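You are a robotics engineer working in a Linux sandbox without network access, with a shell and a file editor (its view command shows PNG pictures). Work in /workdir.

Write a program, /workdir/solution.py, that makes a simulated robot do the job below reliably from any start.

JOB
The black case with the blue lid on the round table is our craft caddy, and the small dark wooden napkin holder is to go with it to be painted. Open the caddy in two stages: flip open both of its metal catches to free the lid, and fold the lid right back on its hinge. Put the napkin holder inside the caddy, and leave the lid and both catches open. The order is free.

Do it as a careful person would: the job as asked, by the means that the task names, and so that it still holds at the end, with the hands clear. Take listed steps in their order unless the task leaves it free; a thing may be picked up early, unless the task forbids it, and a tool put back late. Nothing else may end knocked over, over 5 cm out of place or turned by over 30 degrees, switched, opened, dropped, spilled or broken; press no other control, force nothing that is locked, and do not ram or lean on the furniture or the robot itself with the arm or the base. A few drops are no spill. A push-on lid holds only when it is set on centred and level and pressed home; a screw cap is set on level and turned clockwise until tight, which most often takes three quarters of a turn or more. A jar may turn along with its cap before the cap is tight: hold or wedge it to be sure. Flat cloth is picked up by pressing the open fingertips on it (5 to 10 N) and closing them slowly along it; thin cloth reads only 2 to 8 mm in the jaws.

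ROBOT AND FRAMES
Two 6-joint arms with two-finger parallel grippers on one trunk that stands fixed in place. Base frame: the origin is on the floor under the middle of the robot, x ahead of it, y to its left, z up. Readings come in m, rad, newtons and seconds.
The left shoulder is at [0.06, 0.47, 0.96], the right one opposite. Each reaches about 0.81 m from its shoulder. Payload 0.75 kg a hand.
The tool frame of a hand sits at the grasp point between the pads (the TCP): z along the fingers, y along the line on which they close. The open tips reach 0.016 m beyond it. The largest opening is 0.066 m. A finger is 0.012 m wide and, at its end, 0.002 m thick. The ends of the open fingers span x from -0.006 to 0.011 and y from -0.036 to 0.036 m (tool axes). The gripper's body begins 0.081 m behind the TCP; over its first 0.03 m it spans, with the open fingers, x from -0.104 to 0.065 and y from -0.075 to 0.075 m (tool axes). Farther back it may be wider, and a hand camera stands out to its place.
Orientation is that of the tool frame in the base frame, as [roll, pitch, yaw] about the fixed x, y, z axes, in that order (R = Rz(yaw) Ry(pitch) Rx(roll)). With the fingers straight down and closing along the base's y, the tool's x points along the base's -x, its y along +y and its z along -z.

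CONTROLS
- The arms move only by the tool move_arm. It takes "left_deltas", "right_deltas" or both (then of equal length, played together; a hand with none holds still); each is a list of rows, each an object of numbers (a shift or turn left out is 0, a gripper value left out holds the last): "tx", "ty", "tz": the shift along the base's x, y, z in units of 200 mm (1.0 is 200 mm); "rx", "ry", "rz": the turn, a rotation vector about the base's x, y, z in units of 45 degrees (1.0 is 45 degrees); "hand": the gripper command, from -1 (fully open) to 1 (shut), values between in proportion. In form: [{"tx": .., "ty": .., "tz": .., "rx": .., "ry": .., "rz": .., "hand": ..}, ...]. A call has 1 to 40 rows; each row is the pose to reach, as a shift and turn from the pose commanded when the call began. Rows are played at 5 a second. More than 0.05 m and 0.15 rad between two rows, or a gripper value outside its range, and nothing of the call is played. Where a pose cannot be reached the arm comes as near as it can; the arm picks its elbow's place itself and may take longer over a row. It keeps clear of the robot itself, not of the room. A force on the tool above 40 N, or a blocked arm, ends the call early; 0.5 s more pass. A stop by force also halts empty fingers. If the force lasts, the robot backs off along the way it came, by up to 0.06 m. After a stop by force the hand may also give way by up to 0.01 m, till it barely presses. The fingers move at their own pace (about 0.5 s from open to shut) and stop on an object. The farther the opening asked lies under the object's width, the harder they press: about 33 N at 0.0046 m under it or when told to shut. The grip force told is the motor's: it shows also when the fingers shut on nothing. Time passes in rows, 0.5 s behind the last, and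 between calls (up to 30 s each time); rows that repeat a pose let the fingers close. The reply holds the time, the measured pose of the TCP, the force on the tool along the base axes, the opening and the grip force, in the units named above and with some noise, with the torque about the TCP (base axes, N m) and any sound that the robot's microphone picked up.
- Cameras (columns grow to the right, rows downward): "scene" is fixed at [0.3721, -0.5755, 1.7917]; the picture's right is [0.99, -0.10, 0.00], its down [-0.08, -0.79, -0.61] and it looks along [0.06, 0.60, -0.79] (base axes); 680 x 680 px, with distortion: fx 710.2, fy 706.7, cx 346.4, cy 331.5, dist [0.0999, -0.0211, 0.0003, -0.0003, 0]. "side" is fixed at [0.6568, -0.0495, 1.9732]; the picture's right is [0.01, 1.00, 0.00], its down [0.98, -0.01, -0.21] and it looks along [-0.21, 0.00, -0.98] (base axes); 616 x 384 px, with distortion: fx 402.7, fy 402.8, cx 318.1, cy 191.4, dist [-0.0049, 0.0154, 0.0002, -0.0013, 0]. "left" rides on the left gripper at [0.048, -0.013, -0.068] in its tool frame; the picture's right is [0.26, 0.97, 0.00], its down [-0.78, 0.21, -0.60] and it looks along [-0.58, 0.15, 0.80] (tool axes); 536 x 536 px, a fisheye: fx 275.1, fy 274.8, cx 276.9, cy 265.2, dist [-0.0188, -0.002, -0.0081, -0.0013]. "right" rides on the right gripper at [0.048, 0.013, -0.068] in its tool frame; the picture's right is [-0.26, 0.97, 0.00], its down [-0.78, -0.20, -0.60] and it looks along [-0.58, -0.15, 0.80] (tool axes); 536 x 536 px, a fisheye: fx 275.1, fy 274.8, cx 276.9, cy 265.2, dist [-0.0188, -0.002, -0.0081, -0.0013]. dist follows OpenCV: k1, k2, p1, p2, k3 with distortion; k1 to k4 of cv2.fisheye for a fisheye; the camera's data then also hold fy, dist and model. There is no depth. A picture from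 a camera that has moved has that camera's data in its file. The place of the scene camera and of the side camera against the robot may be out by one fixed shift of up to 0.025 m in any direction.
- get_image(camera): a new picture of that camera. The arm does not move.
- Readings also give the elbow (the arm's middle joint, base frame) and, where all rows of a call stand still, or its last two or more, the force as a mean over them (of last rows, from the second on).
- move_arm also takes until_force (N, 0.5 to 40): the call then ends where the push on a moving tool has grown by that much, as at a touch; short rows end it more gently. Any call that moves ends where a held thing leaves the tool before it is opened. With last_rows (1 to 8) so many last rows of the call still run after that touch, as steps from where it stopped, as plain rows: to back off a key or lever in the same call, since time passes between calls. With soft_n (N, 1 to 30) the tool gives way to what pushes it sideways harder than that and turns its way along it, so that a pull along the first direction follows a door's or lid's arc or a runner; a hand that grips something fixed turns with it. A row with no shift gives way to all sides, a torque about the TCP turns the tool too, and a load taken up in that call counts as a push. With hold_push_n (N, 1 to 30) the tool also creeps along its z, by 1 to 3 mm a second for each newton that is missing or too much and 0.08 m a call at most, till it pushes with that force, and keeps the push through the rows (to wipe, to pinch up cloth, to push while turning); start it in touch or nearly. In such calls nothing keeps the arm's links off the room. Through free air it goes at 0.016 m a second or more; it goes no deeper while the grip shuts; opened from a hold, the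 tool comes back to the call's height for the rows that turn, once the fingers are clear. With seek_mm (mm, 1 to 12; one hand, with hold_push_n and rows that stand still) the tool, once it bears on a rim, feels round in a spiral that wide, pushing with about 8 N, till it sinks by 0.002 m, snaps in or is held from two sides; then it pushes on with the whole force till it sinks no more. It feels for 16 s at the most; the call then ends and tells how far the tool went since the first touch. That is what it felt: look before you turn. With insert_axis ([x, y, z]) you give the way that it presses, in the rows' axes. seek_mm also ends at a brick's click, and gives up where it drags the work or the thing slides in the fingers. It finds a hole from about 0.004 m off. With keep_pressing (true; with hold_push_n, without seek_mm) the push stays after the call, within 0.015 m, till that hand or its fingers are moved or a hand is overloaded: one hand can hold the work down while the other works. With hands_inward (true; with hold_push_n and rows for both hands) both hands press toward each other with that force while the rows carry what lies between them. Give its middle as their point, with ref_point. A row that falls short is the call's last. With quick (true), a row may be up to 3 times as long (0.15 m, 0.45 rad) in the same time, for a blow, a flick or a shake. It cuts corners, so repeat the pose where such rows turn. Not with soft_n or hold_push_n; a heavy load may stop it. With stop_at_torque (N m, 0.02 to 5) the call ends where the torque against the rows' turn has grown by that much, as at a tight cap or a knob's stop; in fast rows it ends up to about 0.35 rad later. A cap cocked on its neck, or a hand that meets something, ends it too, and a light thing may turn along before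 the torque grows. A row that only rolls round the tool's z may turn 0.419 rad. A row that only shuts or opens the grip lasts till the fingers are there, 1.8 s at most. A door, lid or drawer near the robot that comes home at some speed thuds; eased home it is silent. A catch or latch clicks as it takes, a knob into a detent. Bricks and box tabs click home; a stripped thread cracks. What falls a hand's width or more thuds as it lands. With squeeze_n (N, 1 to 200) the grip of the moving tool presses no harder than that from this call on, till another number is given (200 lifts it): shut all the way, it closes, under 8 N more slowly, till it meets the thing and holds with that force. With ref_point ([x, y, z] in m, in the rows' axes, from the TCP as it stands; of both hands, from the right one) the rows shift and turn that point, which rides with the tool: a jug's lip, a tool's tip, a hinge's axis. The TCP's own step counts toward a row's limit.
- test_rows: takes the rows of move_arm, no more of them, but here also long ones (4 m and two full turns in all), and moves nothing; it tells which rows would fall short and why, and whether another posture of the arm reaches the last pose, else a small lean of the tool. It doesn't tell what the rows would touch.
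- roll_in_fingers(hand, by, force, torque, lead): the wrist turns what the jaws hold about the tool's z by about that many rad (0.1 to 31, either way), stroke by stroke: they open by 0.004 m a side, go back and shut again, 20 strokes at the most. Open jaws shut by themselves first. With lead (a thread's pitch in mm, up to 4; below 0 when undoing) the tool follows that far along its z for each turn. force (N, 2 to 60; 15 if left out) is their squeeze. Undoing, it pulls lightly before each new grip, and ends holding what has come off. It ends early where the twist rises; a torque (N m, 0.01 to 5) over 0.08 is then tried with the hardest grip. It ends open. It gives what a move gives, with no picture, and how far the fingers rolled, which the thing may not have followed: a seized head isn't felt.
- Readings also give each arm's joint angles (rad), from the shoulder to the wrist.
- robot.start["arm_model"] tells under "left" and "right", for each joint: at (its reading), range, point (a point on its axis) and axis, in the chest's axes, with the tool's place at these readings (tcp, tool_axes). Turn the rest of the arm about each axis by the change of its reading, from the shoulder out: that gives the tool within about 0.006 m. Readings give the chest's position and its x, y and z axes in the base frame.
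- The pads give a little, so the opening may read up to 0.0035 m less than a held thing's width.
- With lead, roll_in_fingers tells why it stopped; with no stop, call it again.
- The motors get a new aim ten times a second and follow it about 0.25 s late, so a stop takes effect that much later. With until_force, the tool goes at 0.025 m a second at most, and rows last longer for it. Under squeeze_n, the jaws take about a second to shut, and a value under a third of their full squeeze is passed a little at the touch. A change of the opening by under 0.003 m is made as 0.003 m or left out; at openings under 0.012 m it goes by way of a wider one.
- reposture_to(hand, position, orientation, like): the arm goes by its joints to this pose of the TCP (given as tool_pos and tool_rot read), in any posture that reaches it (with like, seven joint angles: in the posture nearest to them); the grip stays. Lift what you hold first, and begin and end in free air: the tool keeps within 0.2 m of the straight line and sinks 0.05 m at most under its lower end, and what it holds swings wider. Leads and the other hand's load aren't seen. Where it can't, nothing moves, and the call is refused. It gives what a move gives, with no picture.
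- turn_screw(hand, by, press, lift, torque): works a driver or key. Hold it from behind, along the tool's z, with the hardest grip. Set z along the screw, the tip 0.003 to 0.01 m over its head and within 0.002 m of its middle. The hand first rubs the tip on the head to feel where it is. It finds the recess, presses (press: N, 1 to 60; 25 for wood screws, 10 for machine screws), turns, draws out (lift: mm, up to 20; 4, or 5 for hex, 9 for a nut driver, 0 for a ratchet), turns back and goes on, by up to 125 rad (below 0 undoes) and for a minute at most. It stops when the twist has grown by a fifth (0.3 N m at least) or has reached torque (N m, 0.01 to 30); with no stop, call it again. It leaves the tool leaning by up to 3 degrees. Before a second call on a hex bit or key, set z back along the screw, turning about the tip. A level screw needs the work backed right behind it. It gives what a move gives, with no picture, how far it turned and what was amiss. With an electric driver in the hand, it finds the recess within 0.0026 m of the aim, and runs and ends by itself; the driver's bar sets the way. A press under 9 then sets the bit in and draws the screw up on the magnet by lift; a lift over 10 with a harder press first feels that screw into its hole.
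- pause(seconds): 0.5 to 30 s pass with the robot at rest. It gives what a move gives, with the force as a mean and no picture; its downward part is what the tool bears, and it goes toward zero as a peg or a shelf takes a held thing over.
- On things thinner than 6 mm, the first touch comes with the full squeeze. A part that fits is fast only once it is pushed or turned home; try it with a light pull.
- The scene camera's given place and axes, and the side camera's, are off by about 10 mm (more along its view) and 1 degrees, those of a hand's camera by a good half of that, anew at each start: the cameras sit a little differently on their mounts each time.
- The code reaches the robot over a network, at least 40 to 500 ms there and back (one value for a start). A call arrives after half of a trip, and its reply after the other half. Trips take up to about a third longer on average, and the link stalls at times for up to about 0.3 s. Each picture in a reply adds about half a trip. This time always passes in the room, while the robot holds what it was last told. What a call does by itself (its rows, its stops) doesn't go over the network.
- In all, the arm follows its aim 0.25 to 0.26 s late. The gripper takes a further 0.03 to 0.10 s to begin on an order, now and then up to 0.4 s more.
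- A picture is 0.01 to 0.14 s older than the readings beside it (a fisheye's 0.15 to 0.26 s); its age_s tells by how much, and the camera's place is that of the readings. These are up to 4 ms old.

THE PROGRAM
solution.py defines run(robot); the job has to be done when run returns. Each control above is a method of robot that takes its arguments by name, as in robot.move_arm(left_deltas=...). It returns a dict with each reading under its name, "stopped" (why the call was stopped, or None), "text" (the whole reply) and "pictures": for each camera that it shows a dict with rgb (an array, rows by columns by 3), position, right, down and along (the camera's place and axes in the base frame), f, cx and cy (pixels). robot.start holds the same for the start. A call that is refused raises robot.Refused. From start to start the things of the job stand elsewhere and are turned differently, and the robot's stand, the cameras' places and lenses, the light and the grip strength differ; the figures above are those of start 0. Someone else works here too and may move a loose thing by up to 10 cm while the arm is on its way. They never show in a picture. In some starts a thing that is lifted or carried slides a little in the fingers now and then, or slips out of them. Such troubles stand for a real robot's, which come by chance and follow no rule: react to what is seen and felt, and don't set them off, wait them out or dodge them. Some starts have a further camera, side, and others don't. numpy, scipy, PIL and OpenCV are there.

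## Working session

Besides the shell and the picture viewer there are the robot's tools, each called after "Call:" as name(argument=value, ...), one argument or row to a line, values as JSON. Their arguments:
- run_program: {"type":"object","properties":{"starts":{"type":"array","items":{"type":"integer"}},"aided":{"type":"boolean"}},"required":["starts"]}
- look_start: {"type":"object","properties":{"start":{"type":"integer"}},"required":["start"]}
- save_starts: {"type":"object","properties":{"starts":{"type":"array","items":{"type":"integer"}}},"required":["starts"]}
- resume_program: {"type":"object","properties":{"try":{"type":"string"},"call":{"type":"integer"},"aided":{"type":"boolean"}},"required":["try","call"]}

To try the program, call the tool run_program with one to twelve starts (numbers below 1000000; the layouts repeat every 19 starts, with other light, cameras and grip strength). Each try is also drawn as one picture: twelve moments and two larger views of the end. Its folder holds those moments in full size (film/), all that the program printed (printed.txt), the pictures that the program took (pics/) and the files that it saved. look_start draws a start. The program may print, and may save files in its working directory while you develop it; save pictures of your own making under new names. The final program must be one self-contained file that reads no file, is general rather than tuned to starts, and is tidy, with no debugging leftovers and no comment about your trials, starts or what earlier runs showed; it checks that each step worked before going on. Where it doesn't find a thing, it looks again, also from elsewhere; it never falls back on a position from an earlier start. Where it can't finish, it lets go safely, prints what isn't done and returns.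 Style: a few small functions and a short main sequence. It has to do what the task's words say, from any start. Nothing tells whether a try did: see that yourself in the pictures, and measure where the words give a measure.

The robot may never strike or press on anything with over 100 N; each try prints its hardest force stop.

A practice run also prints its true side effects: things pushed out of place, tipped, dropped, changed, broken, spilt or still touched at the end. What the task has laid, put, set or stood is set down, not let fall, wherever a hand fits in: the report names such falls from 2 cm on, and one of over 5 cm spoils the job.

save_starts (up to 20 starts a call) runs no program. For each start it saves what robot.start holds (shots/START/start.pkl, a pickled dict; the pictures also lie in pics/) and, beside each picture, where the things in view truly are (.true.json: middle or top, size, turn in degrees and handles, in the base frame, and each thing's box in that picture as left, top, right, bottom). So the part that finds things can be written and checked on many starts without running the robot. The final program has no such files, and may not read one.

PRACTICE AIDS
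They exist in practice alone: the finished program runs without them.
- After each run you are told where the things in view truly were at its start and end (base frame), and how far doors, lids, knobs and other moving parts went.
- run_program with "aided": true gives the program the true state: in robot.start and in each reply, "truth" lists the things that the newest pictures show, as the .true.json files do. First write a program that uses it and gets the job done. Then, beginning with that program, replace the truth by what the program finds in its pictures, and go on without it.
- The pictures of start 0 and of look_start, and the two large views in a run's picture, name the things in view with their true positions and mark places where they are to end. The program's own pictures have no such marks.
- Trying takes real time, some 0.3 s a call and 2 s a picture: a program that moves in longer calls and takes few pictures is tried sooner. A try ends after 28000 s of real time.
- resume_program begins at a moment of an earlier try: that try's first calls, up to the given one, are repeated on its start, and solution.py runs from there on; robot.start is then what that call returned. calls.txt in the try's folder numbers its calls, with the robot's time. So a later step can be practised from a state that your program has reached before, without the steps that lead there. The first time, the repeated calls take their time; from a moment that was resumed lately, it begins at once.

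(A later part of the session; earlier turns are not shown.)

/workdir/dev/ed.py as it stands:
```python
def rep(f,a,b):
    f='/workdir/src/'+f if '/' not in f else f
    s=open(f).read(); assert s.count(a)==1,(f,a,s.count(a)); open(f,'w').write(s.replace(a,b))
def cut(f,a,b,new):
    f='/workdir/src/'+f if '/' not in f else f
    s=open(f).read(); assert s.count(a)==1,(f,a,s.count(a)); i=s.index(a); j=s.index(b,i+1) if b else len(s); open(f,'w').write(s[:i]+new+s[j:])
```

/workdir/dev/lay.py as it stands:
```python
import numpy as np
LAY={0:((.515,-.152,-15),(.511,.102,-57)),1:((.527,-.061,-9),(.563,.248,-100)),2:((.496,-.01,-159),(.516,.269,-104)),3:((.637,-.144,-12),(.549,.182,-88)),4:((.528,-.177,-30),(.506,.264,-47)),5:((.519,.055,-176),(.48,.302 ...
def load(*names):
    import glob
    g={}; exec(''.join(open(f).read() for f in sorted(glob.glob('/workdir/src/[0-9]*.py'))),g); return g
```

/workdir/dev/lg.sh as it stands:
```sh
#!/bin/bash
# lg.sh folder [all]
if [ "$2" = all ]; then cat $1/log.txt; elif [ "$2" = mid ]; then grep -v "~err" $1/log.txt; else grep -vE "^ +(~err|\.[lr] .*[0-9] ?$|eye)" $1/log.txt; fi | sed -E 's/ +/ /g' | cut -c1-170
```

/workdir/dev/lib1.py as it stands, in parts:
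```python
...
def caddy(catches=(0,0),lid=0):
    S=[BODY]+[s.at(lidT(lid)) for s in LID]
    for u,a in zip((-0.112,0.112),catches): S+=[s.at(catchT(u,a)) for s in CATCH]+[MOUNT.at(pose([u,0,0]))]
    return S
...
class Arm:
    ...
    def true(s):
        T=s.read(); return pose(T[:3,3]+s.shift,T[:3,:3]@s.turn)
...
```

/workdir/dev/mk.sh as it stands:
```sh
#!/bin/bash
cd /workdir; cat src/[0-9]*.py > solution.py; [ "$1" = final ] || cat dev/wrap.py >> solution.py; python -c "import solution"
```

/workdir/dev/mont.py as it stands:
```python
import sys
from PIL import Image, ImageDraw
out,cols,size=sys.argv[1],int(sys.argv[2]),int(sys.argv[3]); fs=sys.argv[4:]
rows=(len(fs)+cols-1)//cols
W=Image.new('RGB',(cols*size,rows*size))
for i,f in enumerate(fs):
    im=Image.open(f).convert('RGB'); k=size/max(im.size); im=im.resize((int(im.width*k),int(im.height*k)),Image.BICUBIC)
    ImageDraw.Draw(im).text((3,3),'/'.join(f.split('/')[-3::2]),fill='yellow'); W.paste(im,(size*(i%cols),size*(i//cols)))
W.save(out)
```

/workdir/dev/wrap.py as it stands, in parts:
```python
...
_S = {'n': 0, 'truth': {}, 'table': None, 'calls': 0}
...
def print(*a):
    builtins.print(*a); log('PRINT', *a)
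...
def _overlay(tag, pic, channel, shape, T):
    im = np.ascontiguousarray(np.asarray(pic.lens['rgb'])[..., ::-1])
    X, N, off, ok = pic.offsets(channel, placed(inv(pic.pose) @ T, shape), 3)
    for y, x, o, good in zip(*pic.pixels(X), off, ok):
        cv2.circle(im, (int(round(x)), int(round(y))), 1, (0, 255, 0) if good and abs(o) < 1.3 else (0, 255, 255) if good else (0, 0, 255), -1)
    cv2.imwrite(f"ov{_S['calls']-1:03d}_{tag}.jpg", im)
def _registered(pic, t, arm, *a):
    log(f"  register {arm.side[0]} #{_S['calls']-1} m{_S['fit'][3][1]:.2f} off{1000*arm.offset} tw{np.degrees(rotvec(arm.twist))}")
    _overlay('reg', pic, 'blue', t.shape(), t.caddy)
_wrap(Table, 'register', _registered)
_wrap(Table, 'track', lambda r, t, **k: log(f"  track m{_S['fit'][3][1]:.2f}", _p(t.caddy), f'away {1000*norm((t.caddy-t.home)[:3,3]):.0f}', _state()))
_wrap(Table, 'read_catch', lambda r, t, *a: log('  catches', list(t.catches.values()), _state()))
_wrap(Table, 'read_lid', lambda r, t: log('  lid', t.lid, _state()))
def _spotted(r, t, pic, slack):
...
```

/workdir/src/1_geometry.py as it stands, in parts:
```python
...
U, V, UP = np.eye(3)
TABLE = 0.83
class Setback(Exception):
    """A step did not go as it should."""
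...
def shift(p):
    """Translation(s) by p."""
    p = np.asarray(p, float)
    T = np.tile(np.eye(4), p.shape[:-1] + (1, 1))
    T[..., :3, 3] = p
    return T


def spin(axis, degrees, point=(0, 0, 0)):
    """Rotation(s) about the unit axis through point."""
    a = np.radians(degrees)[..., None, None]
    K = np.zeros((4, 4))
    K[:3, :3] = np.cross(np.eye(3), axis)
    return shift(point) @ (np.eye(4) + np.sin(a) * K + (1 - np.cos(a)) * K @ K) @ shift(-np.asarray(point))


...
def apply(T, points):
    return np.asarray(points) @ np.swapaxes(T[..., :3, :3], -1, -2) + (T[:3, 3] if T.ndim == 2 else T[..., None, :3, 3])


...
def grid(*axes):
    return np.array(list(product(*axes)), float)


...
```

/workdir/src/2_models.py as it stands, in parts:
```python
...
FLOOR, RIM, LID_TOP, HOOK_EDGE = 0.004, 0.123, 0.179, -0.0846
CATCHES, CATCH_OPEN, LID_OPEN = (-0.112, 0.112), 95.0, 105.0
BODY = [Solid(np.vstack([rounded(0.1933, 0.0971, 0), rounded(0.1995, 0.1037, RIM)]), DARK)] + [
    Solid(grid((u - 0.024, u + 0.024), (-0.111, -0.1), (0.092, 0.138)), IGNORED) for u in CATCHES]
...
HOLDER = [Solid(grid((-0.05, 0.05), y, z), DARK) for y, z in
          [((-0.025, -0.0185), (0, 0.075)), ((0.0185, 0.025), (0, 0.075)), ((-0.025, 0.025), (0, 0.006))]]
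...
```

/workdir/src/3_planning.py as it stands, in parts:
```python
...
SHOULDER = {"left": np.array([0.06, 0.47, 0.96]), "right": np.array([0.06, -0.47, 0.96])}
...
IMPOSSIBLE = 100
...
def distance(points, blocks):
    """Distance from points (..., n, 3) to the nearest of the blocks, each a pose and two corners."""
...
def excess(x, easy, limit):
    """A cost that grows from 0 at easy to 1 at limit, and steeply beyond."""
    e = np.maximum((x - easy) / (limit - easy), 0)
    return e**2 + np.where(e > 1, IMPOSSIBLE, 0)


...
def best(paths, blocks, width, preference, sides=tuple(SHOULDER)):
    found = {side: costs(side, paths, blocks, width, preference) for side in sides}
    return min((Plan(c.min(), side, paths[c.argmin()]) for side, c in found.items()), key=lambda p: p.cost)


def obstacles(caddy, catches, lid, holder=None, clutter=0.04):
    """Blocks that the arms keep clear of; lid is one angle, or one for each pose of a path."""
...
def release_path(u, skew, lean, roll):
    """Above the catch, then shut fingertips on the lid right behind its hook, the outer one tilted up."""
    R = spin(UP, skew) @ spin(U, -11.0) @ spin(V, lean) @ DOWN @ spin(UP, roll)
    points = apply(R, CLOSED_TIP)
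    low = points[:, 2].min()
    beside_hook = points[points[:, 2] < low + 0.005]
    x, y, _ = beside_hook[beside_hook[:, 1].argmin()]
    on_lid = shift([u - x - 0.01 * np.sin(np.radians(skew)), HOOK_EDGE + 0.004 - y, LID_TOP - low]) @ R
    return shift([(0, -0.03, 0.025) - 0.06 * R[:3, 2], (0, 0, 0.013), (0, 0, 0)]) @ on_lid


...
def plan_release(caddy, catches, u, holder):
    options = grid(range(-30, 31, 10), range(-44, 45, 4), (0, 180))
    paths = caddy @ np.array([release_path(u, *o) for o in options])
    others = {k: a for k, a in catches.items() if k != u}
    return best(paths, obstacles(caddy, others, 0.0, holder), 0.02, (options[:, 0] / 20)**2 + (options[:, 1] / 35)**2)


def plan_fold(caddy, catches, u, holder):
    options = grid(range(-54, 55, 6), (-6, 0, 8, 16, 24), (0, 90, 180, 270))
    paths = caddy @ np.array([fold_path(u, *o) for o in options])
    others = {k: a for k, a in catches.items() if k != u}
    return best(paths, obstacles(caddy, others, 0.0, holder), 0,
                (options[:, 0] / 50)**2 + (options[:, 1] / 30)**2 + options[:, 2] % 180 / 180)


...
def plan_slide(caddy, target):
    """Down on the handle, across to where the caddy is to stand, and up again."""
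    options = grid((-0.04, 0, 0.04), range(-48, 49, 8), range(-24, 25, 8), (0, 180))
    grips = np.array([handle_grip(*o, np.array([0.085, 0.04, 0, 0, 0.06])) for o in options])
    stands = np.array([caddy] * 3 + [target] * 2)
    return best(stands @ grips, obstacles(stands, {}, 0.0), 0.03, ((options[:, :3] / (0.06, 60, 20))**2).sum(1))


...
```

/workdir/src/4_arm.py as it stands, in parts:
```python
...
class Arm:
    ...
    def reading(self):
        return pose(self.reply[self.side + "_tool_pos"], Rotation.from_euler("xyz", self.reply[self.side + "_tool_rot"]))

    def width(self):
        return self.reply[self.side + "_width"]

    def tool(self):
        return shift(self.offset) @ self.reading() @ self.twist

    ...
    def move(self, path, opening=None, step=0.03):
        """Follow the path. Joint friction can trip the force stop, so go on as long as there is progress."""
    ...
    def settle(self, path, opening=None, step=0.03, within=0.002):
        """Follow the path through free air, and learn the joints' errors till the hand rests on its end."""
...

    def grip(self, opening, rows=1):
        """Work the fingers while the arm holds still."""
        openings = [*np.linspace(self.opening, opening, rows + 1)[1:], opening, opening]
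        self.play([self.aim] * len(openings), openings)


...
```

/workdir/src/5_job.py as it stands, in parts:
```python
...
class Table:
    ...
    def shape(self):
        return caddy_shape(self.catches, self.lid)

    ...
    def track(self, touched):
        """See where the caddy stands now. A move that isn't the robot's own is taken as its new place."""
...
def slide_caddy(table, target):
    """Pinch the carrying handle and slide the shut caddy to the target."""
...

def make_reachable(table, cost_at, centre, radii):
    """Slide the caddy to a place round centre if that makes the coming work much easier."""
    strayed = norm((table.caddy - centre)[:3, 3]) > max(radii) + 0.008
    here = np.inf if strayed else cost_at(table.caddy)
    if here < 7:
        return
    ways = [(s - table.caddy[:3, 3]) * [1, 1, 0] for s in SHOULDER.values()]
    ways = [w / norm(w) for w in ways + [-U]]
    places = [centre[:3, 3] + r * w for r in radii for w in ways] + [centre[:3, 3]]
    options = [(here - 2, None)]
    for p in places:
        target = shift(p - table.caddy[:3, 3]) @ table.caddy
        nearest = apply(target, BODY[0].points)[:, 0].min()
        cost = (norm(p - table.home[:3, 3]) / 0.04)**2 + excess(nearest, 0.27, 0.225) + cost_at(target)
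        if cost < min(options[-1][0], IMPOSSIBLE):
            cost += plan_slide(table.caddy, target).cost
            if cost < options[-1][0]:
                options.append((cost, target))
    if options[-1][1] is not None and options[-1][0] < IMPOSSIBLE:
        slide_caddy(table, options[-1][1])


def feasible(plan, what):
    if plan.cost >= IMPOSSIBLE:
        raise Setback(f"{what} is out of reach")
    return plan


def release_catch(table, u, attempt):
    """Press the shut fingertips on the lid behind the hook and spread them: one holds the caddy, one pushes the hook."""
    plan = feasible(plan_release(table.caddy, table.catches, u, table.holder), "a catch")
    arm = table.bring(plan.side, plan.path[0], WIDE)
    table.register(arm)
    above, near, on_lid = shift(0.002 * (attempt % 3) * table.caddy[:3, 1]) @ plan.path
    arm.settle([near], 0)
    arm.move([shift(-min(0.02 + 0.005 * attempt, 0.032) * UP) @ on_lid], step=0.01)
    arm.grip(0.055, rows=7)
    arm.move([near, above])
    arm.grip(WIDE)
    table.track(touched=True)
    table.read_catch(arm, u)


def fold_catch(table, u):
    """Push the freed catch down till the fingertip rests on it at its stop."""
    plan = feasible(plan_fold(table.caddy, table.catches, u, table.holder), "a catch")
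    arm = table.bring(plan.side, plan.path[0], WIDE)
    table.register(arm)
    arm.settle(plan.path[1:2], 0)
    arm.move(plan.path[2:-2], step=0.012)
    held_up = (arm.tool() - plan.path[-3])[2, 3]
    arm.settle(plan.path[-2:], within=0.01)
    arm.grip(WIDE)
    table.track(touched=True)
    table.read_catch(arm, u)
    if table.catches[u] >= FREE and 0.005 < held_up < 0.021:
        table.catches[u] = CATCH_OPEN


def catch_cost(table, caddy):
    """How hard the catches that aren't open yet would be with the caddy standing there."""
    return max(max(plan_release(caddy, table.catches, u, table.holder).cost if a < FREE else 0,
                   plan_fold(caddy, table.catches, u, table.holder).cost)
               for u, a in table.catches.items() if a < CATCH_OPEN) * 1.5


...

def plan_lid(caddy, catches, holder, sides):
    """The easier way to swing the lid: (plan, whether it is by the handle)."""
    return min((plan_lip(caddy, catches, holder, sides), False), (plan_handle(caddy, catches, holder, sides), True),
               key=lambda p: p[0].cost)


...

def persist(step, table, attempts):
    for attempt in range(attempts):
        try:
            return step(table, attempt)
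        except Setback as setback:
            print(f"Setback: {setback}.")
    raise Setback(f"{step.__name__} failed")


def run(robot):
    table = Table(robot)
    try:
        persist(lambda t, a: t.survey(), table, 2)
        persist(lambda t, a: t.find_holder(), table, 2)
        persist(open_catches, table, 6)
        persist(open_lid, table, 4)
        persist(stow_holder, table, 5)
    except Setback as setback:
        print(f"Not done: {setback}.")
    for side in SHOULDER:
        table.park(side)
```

```bash
cd /workdir/dev && python - <<'E'
from ed import *
rep('3_planning.py',"options = grid(range(-30, 31, 10), range(-44, 45, 4), (0, 180))","options = grid(range(-30, 31, 10), range(-32, 33, 8), (0, 180))")
E
cat > p4.py <<'E'
from lay import *; globals().update(load()); import json,glob
from multiprocessing import Pool
P=lambda t:shift([t[0],t[1],TABLE])@spin(UP,float(t[2]))
def reel(s):
    for f in glob.glob(f'/workdir/shots/{s}/**/*.true.json',recursive=True):
        d=json.load(open(f))
        for x in (d if isinstance(d,list) else d.get('things',d)):
            if 'reel' in x['name']: return np.array(x['centre'])
def one(s):
    b,h=LAY[s]; c,h=P(b),P(h); shut={u:0 for u in CATCHES}; r=reel(s); out=f'{s:2} reel {None if r is None else r[:2]}'
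    ways=[(p-c[:3,3])*[1,1,0] for p in SHOULDER.values()]; ways=[w/norm(w) for w in ways]
    ways=[ways[0],(ways[0]-U)/norm(ways[0]-U),-U,(ways[1]-U)/norm(ways[1]-U),ways[1],(ways[1]-V)/norm(ways[1]-V)]
    for d in np.arange(0,0.2,0.02):
        res=[]
        for k,w in enumerate(ways):
            t=shift(d*w)@c
            cost=[[f(t,shut,u,h) for f in (plan_release,plan_fold)] for u in CATCHES]
            near=apply(t,BODY[0].points)[:,0].min()
            if near>0.225: res.append((max(p.cost for q in cost for p in q),k,near,[f'{p.cost:.1f}{p.side[0]}' for q in cost for p in q],t))
        if not res: break
        m=min(res,key=lambda x:x[0])
        if m[0]<5.5:
            blk=[(m[4],(-0.2,-0.18,0),(0.2,0.104,0.2))]
            return out+f' slide {d:.2f} way {m[1]} near {m[2]:.3f} {m[3]} holder gap {distance(apply(h,HOLDER[2].points),blk).min():.3f}'+('' if r is None else f' reel gap {distance(r[None],blk)[0]:.3f}')
    return out+' none '+str(m[:4])
print('\n'.join(Pool(2).map(one,LAY)))
E
time OMP_NUM_THREADS=1 python p4.py
```

```text
 0 reel [ 0.5   -0.522] slide 0.00 way 0 near 0.299 ['0.2r', '0.1r', '2.2r', '0.7r'] holder gap 0.088 reel gap 0.181
 1 reel None slide 0.02 way 4 near 0.301 ['0.6r', '0.2r', '5.0r', '1.2r'] holder gap 0.172
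 2 reel [ 0.5   -0.378] slide 0.04 way 0 near 0.250 ['4.1l', '0.8l', '2.0r', '0.3l'] holder gap -0.006 reel gap 0.278
 3 reel None slide 0.08 way 4 near 0.353 ['0.3r', '0.1r', '4.3r', '1.2r'] holder gap 0.195
 4 reel [ 0.457 -0.4  ] slide 0.00 way 0 near 0.308 ['0.5r', '0.1r', '1.5r', '0.4r'] holder gap 0.228 reel gap 0.049
 5 reel [ 0.464 -0.4  ] slide 0.02 way 0 near 0.299 ['5.4l', '1.4l', '0.5l', '0.2l'] holder gap 0.007 reel gap 0.360
 6 reel [ 0.55  -0.484] slide 0.04 way 4 near 0.400 ['1.7r', '0.3r', '4.3r', '0.9r'] holder gap 0.233 reel gap 0.067
 7 reel None slide 0.06 way 4 near 0.349 ['4.4r', '5.0r', '0.1r', '0.4r'] holder gap 0.223
 8 reel [ 0.55  -0.471] slide 0.10 way 4 near 0.380 ['3.7r', '1.1r', '0.2r', '0.1r'] holder gap 0.140 reel gap 0.057
 9 reel [ 0.546 -0.5  ] slide 0.06 way 4 near 0.234 ['0.9r', '4.2r', '0.0r', '0.7r'] holder gap 0.337 reel gap 0.057
10 reel [ 0.468 -0.3  ] slide 0.08 way 4 near 0.294 ['0.2r', '0.1r', '3.6r', '1.0r'] holder gap 0.338 reel gap 0.013
11 reel [ 0.5   -0.469] slide 0.04 way 4 near 0.281 ['5.4r', '3.5r', '0.1r', '0.3r'] holder gap 0.061 reel gap 0.149
12 reel [ 0.461 -0.4  ] slide 0.00 way 0 near 0.363 ['1.3l', '0.3l', '0.5r', '0.3r'] holder gap 0.052 reel gap 0.184
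13 reel [ 0.5   -0.325] slide 0.06 way 3 near 0.291 ['0.5l', '0.5l', '4.5r', '0.4r'] holder gap 0.123 reel gap 0.075
14 reel [ 0.5   -0.369] slide 0.12 way 5 near 0.244 ['0.4r', '0.2r', '5.5r', '1.5r'] holder gap 0.201 reel gap 0.166
15 reel [ 0.5   -0.564] slide 0.00 way 0 near 0.525 ['5.5r', '1.0r', '2.9r', '0.3r'] holder gap 0.127 reel gap 0.130
16 reel [ 0.5   -0.415] slide 0.10 way 5 near 0.246 ['1.2r', '4.4r', '0.0r', '0.5r'] holder gap 0.371 reel gap 0.061
17 reel [ 0.5   -0.429] slide 0.10 way 0 near 0.303 ['4.8l', '1.2l', '0.5l', '0.2l'] holder gap -0.006 reel gap 0.400
18 reel [ 0.5   -0.429] slide 0.12 way 4 near 0.300 ['4.6r', '2.8r', '0.1r', '0.3r'] holder gap 0.161 reel gap 0.081
real	1m5.009s
user	1m55.526s
sys	0m3.656s
```

```bash
cd /workdir/dev && python - <<'E'
from ed import *
rep('3_planning.py',"HOOK_EDGE + 0.004 - y","HOOK_EDGE + 0.007 - y")
rep('3_planning.py',"""    return best(paths, obstacles(caddy, others, 0.0, holder), 0.02, (options[:, 0] / 20)**2 + (options[:, 1] / 35)**2)""",
"""    camera_under = np.maximum(-paths[:, 0, 2, 0], 0)
    return best(paths, obstacles(caddy, others, 0.0, holder), 0.02, ((options[:, :2] / (20, 35))**2).sum(1) + 3 * camera_under)""")
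rep('4_arm.py',"""    def grip(self, opening, rows=1):""","""    def press(self, T, force):
        \"\"\"Aim so far below T that the soft arm presses on it with about that force.\"\"\"
        out = norm((T[:3, 3] - SHOULDER[self.side])[:2])
        self.move([shift(-max(force * out**2 / 240, 0.011) * UP) @ T], step=0.01)

    def grip(self, opening, rows=1):""")
rep('5_job.py',"""    above, near, on_lid = shift(0.002 * (attempt % 3) * table.caddy[:3, 1]) @ plan.path
    arm.settle([near], 0)
    arm.move([shift(-min(0.02 + 0.005 * attempt, 0.032) * UP) @ on_lid], step=0.01)
""","""    above, near, on_lid = shift((0, 0.003, -0.003)[attempt % 3] * table.caddy[:3, 1]) @ plan.path
    arm.settle([near], 0)
    arm.press(on_lid, 20 if attempt else 16)
""")
rep('5_job.py',"0.005 < held_up < 0.021","0.005 < held_up < 0.045")
cut('5_job.py',"def make_reachable","def feasible",'''def make_reachable(table, cost_at, centre, radii):
    """Slide the caddy to a place round centre if that makes the coming work much easier."""
    strayed = norm((table.caddy - centre)[:3, 3]) > max(radii) + 0.008
    least, choice = np.inf if strayed else cost_at(table.caddy) - 3, None
    if least < 4:
        return
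    for radius, angle in [(0, 0), *product(radii, range(100, 261, 20))]:
        target = shift(apply(spin(UP, angle), radius * U) + (centre - table.caddy)[:3, 3]) @ table.caddy
        cost = norm((target - table.home)[:3, 3]) / 0.03 + crowding(target, table.holder)
        for further in (cost_at, lambda place: plan_slide(table.caddy, place).cost / 2):
            if cost < min(least, IMPOSSIBLE):
                cost += further(target)
        if cost < min(least, IMPOSSIBLE):
            least, choice = cost, target
    if choice is not None:
        slide_caddy(table, choice)


def crowding(caddy, holder):
    """The cost of the caddy standing near the robot's trunk or the holder."""
    cost = excess(apply(caddy, BODY[0].points)[:, 0].min(), 0.27, 0.225)
    if holder is not None:
        cost += 3 * excess(distance(apply(holder, HOLDER[2].points), [(caddy, (-0.2, -0.104, 0), (0.2, 0.104, RIM))]).min(), 0.08, 0.03)
    return cost


''')
cut('5_job.py',"def catch_cost","def plan_lid",'''def catch_cost(table, u, caddy):
    """How hard that catch would be with the caddy standing there."""
    cost = plan_release(caddy, table.catches, u, table.holder).cost if table.catches[u] < FREE else 0
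    return 1.5 * (cost if cost >= IMPOSSIBLE else max(cost, plan_fold(caddy, table.catches, u, table.holder).cost))


FREE, FREED = 10, 22.0


def open_catch(table, attempt, u):
    table.track(touched=False)
    make_reachable(table, lambda caddy: catch_cost(table, u, caddy), table.caddy, np.arange(0.025, 0.16, 0.025))
    if table.catches[u] < FREE:
        release_catch(table, u, attempt)
        if table.catches[u] < FREE:
            raise Setback("a catch stays shut")
    fold_catch(table, u)
    if table.catches[u] < CATCH_OPEN:
        raise Setback("a catch isn't right open")


''')
rep('5_job.py',"def persist(step, table, attempts):","def persist(step, table, attempts, *args):")
rep('5_job.py',"return step(table, attempt)","return step(table, attempt, *args)")
rep('5_job.py',"        persist(open_catches, table, 6)\n","        for u in sorted(CATCHES, key=lambda u: -apply(table.caddy, u * U)[0]):\n            persist(open_catch, table, 6, u)\n")
rep('/workdir/dev/wrap.py',"    _overlay('reg', pic, 'blue', t.shape(), t.caddy)\n","""    _overlay('reg', pic, 'blue', t.shape(), t.caddy)
    _REG.append(dict(side=arm.side, call=_S['calls']-1, reading=arm.reading(), tool=arm.tool(), caddy=t.caddy, truth=_S['truth'].get('tool box'), match=_S['fit'][3][1], eye=arm.eye, way=arm.way.copy(), q=arm.reply.get(arm.side + '_joint angles'), catches=dict(t.catches), lid=t.lid, width=arm.width()))
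    pickle.dump(_REG, open('reg.pkl', 'wb'))
_REG = []
""")
E
cd .. && dev/mk.sh
```

```text
(no output)
```

Call:
run_program(
  starts=[7,9,3,2,14,18],
  aided=true,
)

```text
start 7: the program ran to its end; ended at 275 s after 143 calls; force stops 3, the hardest at 48 N; side effects: none; picture: runs/020_start7/film.png
truly, at the start (base frame, m): left catch of the tool box middle [0.711, -0.17, 0.987], turned to -0.0 degrees (shut 0.0, open 95.0); right catch of the tool box middle [0.49, -0.208, 0.987], turned to -0.0 degrees (shut 0.0, open 95.0); tool box lid middle [0.619, -0.298, 0.997], turned to -0.0 degrees (shut 0.0, open 105.0); napkin holder middle [0.569, 0.132, 0.867], turned -155.0 degrees; tool box middle [0.619, -0.299, 0.891], turned -170.0 degrees; table window left curtain middle [0.603, 0.616, 1.288], slid to 0.0 (shut 0.0, open 0.2)
truly, at the end (base frame, m): left catch of the tool box middle [0.728, -0.134, 0.93], turned to 95.0 degrees (shut 0.0, open 95.0); right catch of the tool box middle [0.504, -0.126, 0.93], turned to 95.0 degrees (shut 0.0, open 95.0); tool box lid middle [0.604, -0.469, 1.047], turned to 105.0 degrees (shut 0.0, open 105.0); napkin holder middle [0.641, -0.313, 0.871], turned -1.0 degrees; tool box middle [0.61, -0.294, 0.891], turned 178.0 degrees; table window left curtain middle [0.603, 0.616, 1.288], slid to 0.0 (shut 0.0, open 0.2)
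truly, parts that move: left catch of the tool box turns from 0 (shut) to 95 (open) degrees: -0 at the start, -0 to 95 on the way, 95 at the end; right catch of the tool box turns from 0 (shut) to 95 (open) degrees: -0 at the start, -0 to 95 on the way, 95 at the end; tool box lid turns from 0 (shut) to 105 (open) degrees: -0 at the start, -0 to 105 on the way, 105 at the end; table window left curtain slides from 0 (shut) to 200 (open) mm: 0 at the start, 0 to 0 on the way, 0 at the end
Setback: the right arm is blocked.

start 9: the program ran to its end; ended at 141 s after 91 calls; force stops 12, the hardest at 45 N; side effects: tool box was pushed out of place; picture: runs/020_start9/film.png
truly, at the start (base frame, m): left catch of the tool box middle [0.641, -0.207, 0.987], turned to 0.0 degrees (shut 0.0, open 95.0); right catch of the tool box middle [0.424, -0.151, 0.987], turned to 0.0 degrees (shut 0.0, open 95.0); tool box lid middle [0.505, -0.286, 0.997], turned to -0.0 degrees (shut 0.0, open 105.0); napkin holder middle [0.528, 0.26, 0.867], turned -69.0 degrees; tool box middle [0.505, -0.287, 0.891], turned 166.0 degrees; blue reel of thread middle [0.546, -0.5, 0.85], turned 90.0 degrees; table window left curtain middle [0.603, 0.716, 1.288], slid to 0.0 (shut 0.0, open 0.2)
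truly, at the end (base frame, m): left catch of the tool box middle [0.603, -0.267, 0.93], turned to 95.0 degrees (shut 0.0, open 95.0); right catch of the tool box middle [0.373, -0.257, 0.987], turned to 0.0 degrees (shut 0.0, open 95.0); tool box lid middle [0.451, -0.394, 0.997], turned to -0.0 degrees (shut 0.0, open 105.0); napkin holder middle [0.528, 0.26, 0.867], turned -69.0 degrees; tool box middle [0.451, -0.395, 0.891], turned 164.0 degrees; table window left curtain middle [0.603, 0.716, 1.288], slid to 0.0 (shut 0.0, open 0.2)
truly, parts that move: left catch of the tool box turns from 0 (shut) to 95 (open) degrees: 0 at the start, 0 to 95 on the way, 95 at the end; right catch of the tool box turns from 0 (shut) to 95 (open) degrees: 0 at the start, 0 to 0 on the way, 0 at the end; tool box lid turns from 0 (shut) to 105 (open) degrees: -0 at the start, -0 to -0 on the way, -0 at the end; table window left curtain slides from 0 (shut) to 200 (open) mm: 0 at the start, 0 to 0 on the way, 0 at the end
Setback: the right arm is blocked.
Setback: the right arm is blocked.
Setback: the right arm is blocked.
Setback: the right arm is blocked.
Setback: the right arm is blocked.
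Setback: the right arm is blocked.
Not done: open_catch failed.

start 3: the program ran to its end; ended at 283 s after 130 calls; force stops 0; side effects: none; picture: runs/020_start3/film.png
truly, at the start (base frame, m): left catch of the tool box middle [0.504, -0.229, 0.987], turned to -0.0 degrees (shut 0.0, open 95.0); right catch of the tool box middle [0.723, -0.277, 0.987], turned to -0.0 degrees (shut 0.0, open 95.0); tool box lid middle [0.637, -0.145, 0.997], turned to -0.0 degrees (shut 0.0, open 105.0); napkin holder middle [0.549, 0.182, 0.867], turned -88.0 degrees; tool box middle [0.637, -0.144, 0.891], turned -12.0 degrees
truly, at the end (base frame, m): left catch of the tool box middle [0.469, -0.292, 0.93], turned to 95.0 degrees (shut 0.0, open 95.0); right catch of the tool box middle [0.688, -0.339, 0.93], turned to 95.0 degrees (shut 0.0, open 95.0); tool box lid middle [0.648, 0.016, 1.047], turned to 105.0 degrees (shut 0.0, open 105.0); napkin holder middle [0.549, 0.182, 0.867], turned -88.0 degrees; tool box middle [0.612, -0.155, 0.891], turned -12.0 degrees
truly, parts that move: left catch of the tool box turns from 0 (shut) to 95 (open) degrees: -0 at the start, -0 to 95 on the way, 95 at the end; right catch of the tool box turns from 0 (shut) to 95 (open) degrees: -0 at the start, -0 to 95 on the way, 95 at the end; tool box lid turns from 0 (shut) to 105 (open) degrees: -0 at the start, -0 to 105 on the way, 105 at the end
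Setback: the napkin holder is not where it was.
Setback: the napkin holder is not where it was.
Setback: the napkin holder is not where it was.
Setback: the napkin holder is not where it was.
Setback: the napkin holder is not where it was.
Not done: stow_holder failed.

start 2: the program ran to its end; ended at 170 s after 100 calls; force stops 0; side effects: none; picture: runs/020_start2/film.png
truly, at the start (base frame, m): left catch of the tool box middle [0.562, 0.134, 0.987], turned to -0.0 degrees (shut 0.0, open 95.0); right catch of the tool box middle [0.352, 0.055, 0.987], turned to -0.0 degrees (shut 0.0, open 95.0); tool box lid middle [0.496, -0.009, 0.997], turned to -0.0 degrees (shut 0.0, open 105.0); napkin holder middle [0.516, 0.269, 0.867], turned -104.0 degrees; tool box middle [0.496, -0.01, 0.891], turned -159.0 degrees; blue reel of thread middle [0.5, -0.378, 0.85], turned 90.0 degrees
truly, at the end (base frame, m): left catch of the tool box middle [0.515, 0.188, 0.93], turned to 95.0 degrees (shut 0.0, open 95.0); right catch of the tool box middle [0.306, 0.109, 0.93], turned to 95.0 degrees (shut 0.0, open 95.0); tool box lid middle [0.531, -0.169, 1.047], turned to 105.0 degrees (shut 0.0, open 105.0); napkin holder middle [0.516, 0.269, 0.867], turned -104.0 degrees; tool box middle [0.469, -0.005, 0.891], turned -159.0 degrees
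truly, parts that move: left catch of the tool box turns from 0 (shut) to 95 (open) degrees: -0 at the start, -0 to 95 on the way, 95 at the end; right catch of the tool box turns from 0 (shut) to 95 (open) degrees: -0 at the start, -0 to 95 on the way, 95 at the end; tool box lid turns from 0 (shut) to 105 (open) degrees: -0 at the start, -0 to 105 on the way, 105 at the end
Setback: the napkin holder is not where it was.
Setback: the napkin holder is not where it was.
Setback: the napkin holder is not where it was.
Setback: the napkin holder is not where it was.
Setback: the napkin holder is not where it was.
Not done: stow_holder failed.

start 14: the program ran to its end; ended at 265 s after 134 calls; force stops 0; side effects: tool box was pushed out of place; picture: runs/020_start14/film.png
truly, at the start (base frame, m): left catch of the tool box middle [0.395, -0.038, 0.987], turned to -0.0 degrees (shut 0.0, open 95.0); right catch of the tool box middle [0.617, -0.01, 0.987], turned to -0.0 degrees (shut 0.0, open 95.0); tool box lid middle [0.492, 0.086, 0.997], turned to -0.0 degrees (shut 0.0, open 105.0); napkin holder middle [0.573, 0.325, 0.867], turned -168.0 degrees; tool box middle [0.492, 0.087, 0.891], turned 7.0 degrees; blue reel of thread middle [0.5, -0.369, 0.85], turned 90.0 degrees
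truly, at the end (base frame, m): left catch of the tool box middle [0.395, -0.229, 0.93], turned to 95.0 degrees (shut 0.0, open 95.0); right catch of the tool box middle [0.616, -0.194, 0.93], turned to 95.0 degrees (shut 0.0, open 95.0); tool box lid middle [0.452, 0.123, 1.047], turned to 105.0 degrees (shut 0.0, open 105.0); napkin holder middle [0.584, -0.002, 0.871], turned 6.0 degrees; tool box middle [0.479, -0.049, 0.891], turned 9.0 degrees
truly, parts that move: left catch of the tool box turns from 0 (shut) to 95 (open) degrees: -0 at the start, -0 to 95 on the way, 95 at the end; right catch of the tool box turns from 0 (shut) to 95 (open) degrees: -0 at the start, -0 to 95 on the way, 95 at the end; tool box lid turns from 0 (shut) to 105 (open) degrees: -0 at the start, -0 to 105 on the way, 105 at the end
Setback: a catch is out of reach.
Setback: a catch stays shut.

start 18: the program ran to its end; ended at 337 s after 185 calls; force stops 2, the hardest at 43 N; side effects: none; picture: runs/020_start18/film.png
truly, at the start (base frame, m): left catch of the tool box middle [0.621, 0.055, 0.987], turned to -0.0 degrees (shut 0.0, open 95.0); right catch of the tool box middle [0.454, -0.095, 0.987], turned to -0.0 degrees (shut 0.0, open 95.0); tool box lid middle [0.611, -0.102, 0.997], turned to -0.0 degrees (shut 0.0, open 105.0); napkin holder middle [0.475, 0.3, 0.867], turned 103.0 degrees; tool box middle [0.612, -0.103, 0.891], turned -138.0 degrees; blue reel of thread middle [0.5, -0.429, 0.85], turned 90.0 degrees
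truly, at the end (base frame, m): left catch of the tool box middle [0.588, 0.102, 0.93], turned to 95.0 degrees (shut 0.0, open 95.0); right catch of the tool box middle [0.395, -0.01, 0.93], turned to 95.0 degrees (shut 0.0, open 95.0); tool box lid middle [0.662, -0.247, 1.047], turned to 105.0 degrees (shut 0.0, open 105.0); napkin holder middle [0.594, -0.093, 0.871], turned 11.0 degrees; tool box middle [0.574, -0.096, 0.891], turned -150.0 degrees
truly, parts that move: left catch of the tool box turns from 0 (shut) to 95 (open) degrees: -0 at the start, -0 to 95 on the way, 95 at the end; right catch of the tool box turns from 0 (shut) to 95 (open) degrees: -0 at the start, -0 to 95 on the way, 95 at the end; tool box lid turns from 0 (shut) to 105 (open) degrees: -0 at the start, -0 to 105 on the way, 105 at the end
Setback: the right arm is blocked.
Setback: the lid isn't right back.
```

```bash
cd /workdir && dev/lg.sh runs/020_start9 mid | grep -vE "route|eye" | cut -c1-110 | sed -n '1,75p'; echo; for s in 2 3; do dev/lg.sh runs/020_start$s | grep -E "holder m|pick" | cut -c1-120| tail -6; done
```

```text
 .l #3 n11 tip[ 420 -641 459] F[ 1 3 -7] w66.1 d0.522 
 .r #4 n21 tip[ 17 22 339] F[-15 -4 -12] w66.1 d0.540 
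 register r #5 m0.91 off[ 3.3 24.9 7.7] tw[-3.2 -1.1 3.9]
 holder m0.79 (0.541,0.260,109) z0.830 TRUE 0 0 -0 too[0.505, -0.287, 0.891]166.0/0 nap[0.528, 0.26, 0.867]-69
 track m0.77 (0.506,-0.285,164) away 0 TRUE 0 0 -0 too[0.505, -0.287, 0.891]166.0/0 nap[0.528, 0.26, 0.867]-69
== slide_caddy #7
 .r #8 n21 tip[ 32 -1 259] F[ 0 -1 5] w66.1 d0.519 
 register r #9 m0.80 off[-3.6 13. 10.8] tw[ 0.2 -3.7 4.1]
 .r #10 n3 tip[ 10 2 219] F[1 1 6] w49.9 d0.502 
 .r #11 n2 tip[ 11 1 217] F[-3 -1 3] w49.9 d0.502 
 .r #12 n2 tip[ 11 1 216] F[-2 -1 2] w49.9 d0.502 
 .r #13 n5 tip[ -2 -2 189] F[ 1 3 15] w49.6 d0.495 
 .r #14 n3 tip[ -3 -3 189] F[ 5 6 17] w21.7 d0.494 
 .r #15 n17 tip[ 28 113 188] F[14 10 9] w21.7 d0.412 
 .r #16 n3 tip[ 29 114 189] F[12 8 7] w49.3 d0.411 
 .r #17 n4 tip[ 53 117 241] F[ 1 0 -8] w49.6 d0.434 
 track m0.79 (0.445,-0.394,166) away 124 TRUE -0 -0 -0 too[0.446, -0.397, 0.891]168.0/0 nap[0.528, 0.26, 0.867
== release_catch #18 -0.112 0
 plan a catch right cost 0.8 z [-0.43 -0.1 -0.9 ] d0.534
 .r #19 n13 tip[-23 -41 260] F[-13 -5 -7] w49.6 d0.480 
 .r #20 n19 tip[-91 -99 264] F[-16 -5 -9] w65.8 d0.522 
 register r #21 m0.63 off[11. -1.5 5.9] tw[ 0.4 -1.1 3.6]
 .r #22 n4 tip[-116 -72 194] F[1 1 6] w0.0 d0.491 
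 .r #23 n5 tip[-120 -72 184] F[ 3 2 24] w0.0 d0.478 
 .r #24 n9 tip[-120 -84 190] F[ 6 6 20] w53.1 d0.479 
 .r #25 n6 tip[-93 -99 263] F[ 2 0 -8] w55.1 d0.524 
 .r #26 n3 tip[-93 -99 264] F[1 0 0] w66.1 d0.524 
 track m0.71 (0.442,-0.399,165) away 130 TRUE 24 0 -0 too[0.444, -0.403, 0.891]166.0/0 nap[0.528, 0.26, 0.867]
 register r #28 m0.65 off[8.8 0.8 4.9] tw[-0.2 1.2 3.7]
 catches [22.0, 0.0] TRUE 24 0 -0 too[0.444, -0.403, 0.891]166.0/0 nap[0.528, 0.26, 0.867]-69.0/0
== fold_catch #28 -0.112
 plan a catch right cost 1.2 z [-0.59 0.22 -0.78] d0.553
 .r #29 n31 tip[ -77 -137 258] F[-14 -12 -7] w66.1 d0.534 
 register r #30 m0.46 off[15.6 7.1 6.9] tw[ 0.3 -0.8 3.2]
 .r #31 n4 tip[-112 -84 195] F[17 10 2] w0.0 d0.494 
 .r #32 n2 tip[-111 -84 194] F[ 3 2 -6] w0.0 d0.494 
 .r #33 n2 tip[-111 -84 196] F[ 1 1 -8] w0.0 d0.495 
 .r #34 n2 tip[-112 -85 200] F[ 0 0 -8] w0.0 d0.498 
 .r #35 n28 tip[-112 -166 103] F[-1 2 13] w0.0 d0.512 
 .r #36 n9 tip[ -77 -137 263] F[ 0 0 -8] w0.0 d0.536 
 .r #37 n3 tip[ -76 -139 263] F[13 9 2] w66.1 d0.537 
 track m0.69 (0.443,-0.399,165) away 130 TRUE 95 -0 -0 too[0.444, -0.403, 0.891]166.0/0 nap[0.528, 0.26, 0.867
 register r #39 m0.70 off[-0.3 17.1 10.5] tw[ 1.4 -2.9 3.8]
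 catches [22.0, 0.0] TRUE 95 -0 -0 too[0.444, -0.403, 0.891]166.0/0 nap[0.528, 0.26, 0.867]-69.0/0
 track m0.75 (0.443,-0.399,165) away 130 TRUE 95 -0 -0 too[0.444, -0.403, 0.891]166.0/0 nap[0.528, 0.26, 0.867
== release_catch #40 0.112 0
 plan a catch right cost 0.0 z [ 0. -0.19 -0.98] d0.473
 .r #41 n11 tip[118 -93 266] F[14 8 5] w66.1 d0.464 
 register r #42 m0.91 off[0.6 9.4 7.9] tw[ 1.2 -3.9 4.3]
 .r #43 n4 tip[119 -74 192] F[12 5 5] w0.0 d0.411 
 > stopped in row 4 (right hand): the force on the tool passed its limit at 43 N (the readings are from after 
 .r #44 n4 tip[119 -76 191] F[-2 0 -1] w0.0 d0.403 stopped in row 4 (right hand): the force on the tool passed
 > stopped in row 4 (right hand): the force on the tool passed its limit at 44 N (the readings are from after 
 .r #45 n4 tip[117 -76 190] F[-2 0 0] w0.0 d0.404 stopped in row 4 (right hand): the force on the tool passed 
PRINT Setback: the right arm is blocked.
 track m0.73 (0.444,-0.398,165) away 129 TRUE 95 -0 -0 too[0.445, -0.402, 0.891]166.0/0 nap[0.528, 0.26, 0.867
== release_catch #46 0.112 1
 plan a catch right cost 0.0 z [ 0. -0.19 -0.98] d0.474
 .r #47 n5 tip[114 -86 224] F[-11 -6 -8] w0.0 d0.435 
 .r #48 n7 tip[116 -95 267] F[-11 -7 -9] w66.1 d0.474 
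 register r #49 m0.91 off[0.4 9.7 6.8] tw[ 1.1 -3.8 4.6]
 .r #50 n4 tip[119 -70 192] F[14 6 3] w0.0 d0.412 
 .r #51 n2 tip[118 -70 192] F[12 5 3] w0.0 d0.411 
 > stopped in row 4 (right hand): the force on the tool passed its limit at 44 N (the readings are from after 
 .r #52 n4 tip[118 -73 189] F[-7 -2 -4] w0.0 d0.403 stopped in row 4 (right hand): the force on the tool passe
 > stopped in row 4 (right hand): the force on the tool passed its limit at 45 N (the readings are from after 
 .r #53 n4 tip[117 -72 189] F[-6 -2 -3] w0.0 d0.403 stopped in row 4 (right hand): the force on the tool passe
PRINT Setback: the right arm is blocked.
 track m0.75 (0.445,-0.397,165) away 127 TRUE 95 -0 -0 too[0.447, -0.4, 0.891]166.0/0 nap[0.528, 0.26, 0.867]-
== release_catch #54 0.112 2
 plan a catch right cost 0.0 z [ 0. -0.19 -0.98] d0.476
 .r #55 n5 tip[115 -85 221] F[-12 -6 -7] w0.0 d0.435 
 .r #56 n7 tip[117 -98 264] F[-12 -7 -10] w65.8 d0.474 
 register r #57 m0.90 off[0.5 9.8 6.7] tw[ 1.1 -3.7 4.5]
 .r #58 n4 tip[119 -75 191] F[15 6 4] w0.0 d0.415 

 pick (np.float64(3.380391030210048), 'left', np.int64(7)) [-60. 1. 180.]
 holder m0.00 None TRUE 95 95 105 too[0.469, -0.005, 0.891]-159.0/0 nap[0.516, 0.269, 0.867]-104.0/0
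 holder m0.79 (0.517,0.270,76) z0.830 TRUE 95 95 105 too[0.469, -0.005, 0.891]-159.0/0 nap[0.516, 0.269, 0.867]-104.0/0
== pick_holder #97
 pick (np.float64(3.3809811869647723), 'left', np.int64(7)) [-60. 1. 180.]
 holder m0.00 None TRUE 95 95 105 too[0.469, -0.005, 0.891]-159.0/0 nap[0.516, 0.269, 0.867]-104.0/0
 holder m0.35 (0.562,0.592,105) z0.830 TRUE 95 95 105 too[0.612, -0.155, 0.891]-12.0/0 nap[0.549, 0.182, 0.867]-88.0/0
 holder m0.45 (0.549,0.182,88) z0.830 TRUE 95 95 105 too[0.612, -0.155, 0.891]-12.0/0 nap[0.549, 0.182, 0.867]-88.0/0
 holder m0.92 (0.549,0.178,93) z0.833 TRUE 95 95 105 too[0.612, -0.155, 0.891]-12.0/0 nap[0.549, 0.182, 0.867]-88.0/0
== pick_holder #126
 pick (np.float64(9.946683821455302), 'left', np.int64(11)) [-45. 1. 180.]
 holder m0.07 (0.542,0.184,40) z0.830 TRUE 95 95 105 too[0.612, -0.155, 0.891]-12.0/0 nap[0.549, 0.182, 0.867]-88.0/0
```

```bash
cd /workdir && ls runs/020_start2/*hold* runs/020_start3/*hold* | tr '\n' ' '; python dev/mont.py view/g.png 4 480 $(ls runs/020_start2/*hold* | tail -2) $(ls runs/020_start3/*hold* | tail -2)
```

```text
runs/020_start2/ov006_hold.jpg runs/020_start2/ov065_hold.jpg runs/020_start2/ov081_hold.jpg runs/020_start2/ov085_hold.jpg runs/020_start2/ov089_hold.jpg runs/020_start2/ov093_hold.jpg runs/020_start2/ov097_hold.jpg runs/020_start3/ov006_hold.jpg runs/020_start3/ov061_hold.jpg runs/020_start3/ov087_hold.jpg runs/020_start3/ov088_hold.jpg runs/020_start3/ov090_hold.jpg runs/020_start3/ov093_hold.jpg runs/020_start3/ov095_hold.jpg runs/020_start3/ov096_hold.jpg runs/020_start3/ov099_hold.jpg runs/020_start3/ov102_hold.jpg runs/020_start3/ov104_hold.jpg runs/020_start3/ov105_hold.jpg runs/020_start3/ov108_hold.jpg runs/020_start3/ov111_hold.jpg runs/020_start3/ov113_hold.jpg runs/020_start3/ov114_hold.jpg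 runs/020_start3/ov117_hold.jpg runs/020_start3/ov120_hold.jpg runs/020_start3/ov122_hold.jpg runs/020_start3/ov123_hold.jpg runs/020_start3/ov126_hold.jpg runs/020_start3/ov129_hold.jpg 
```

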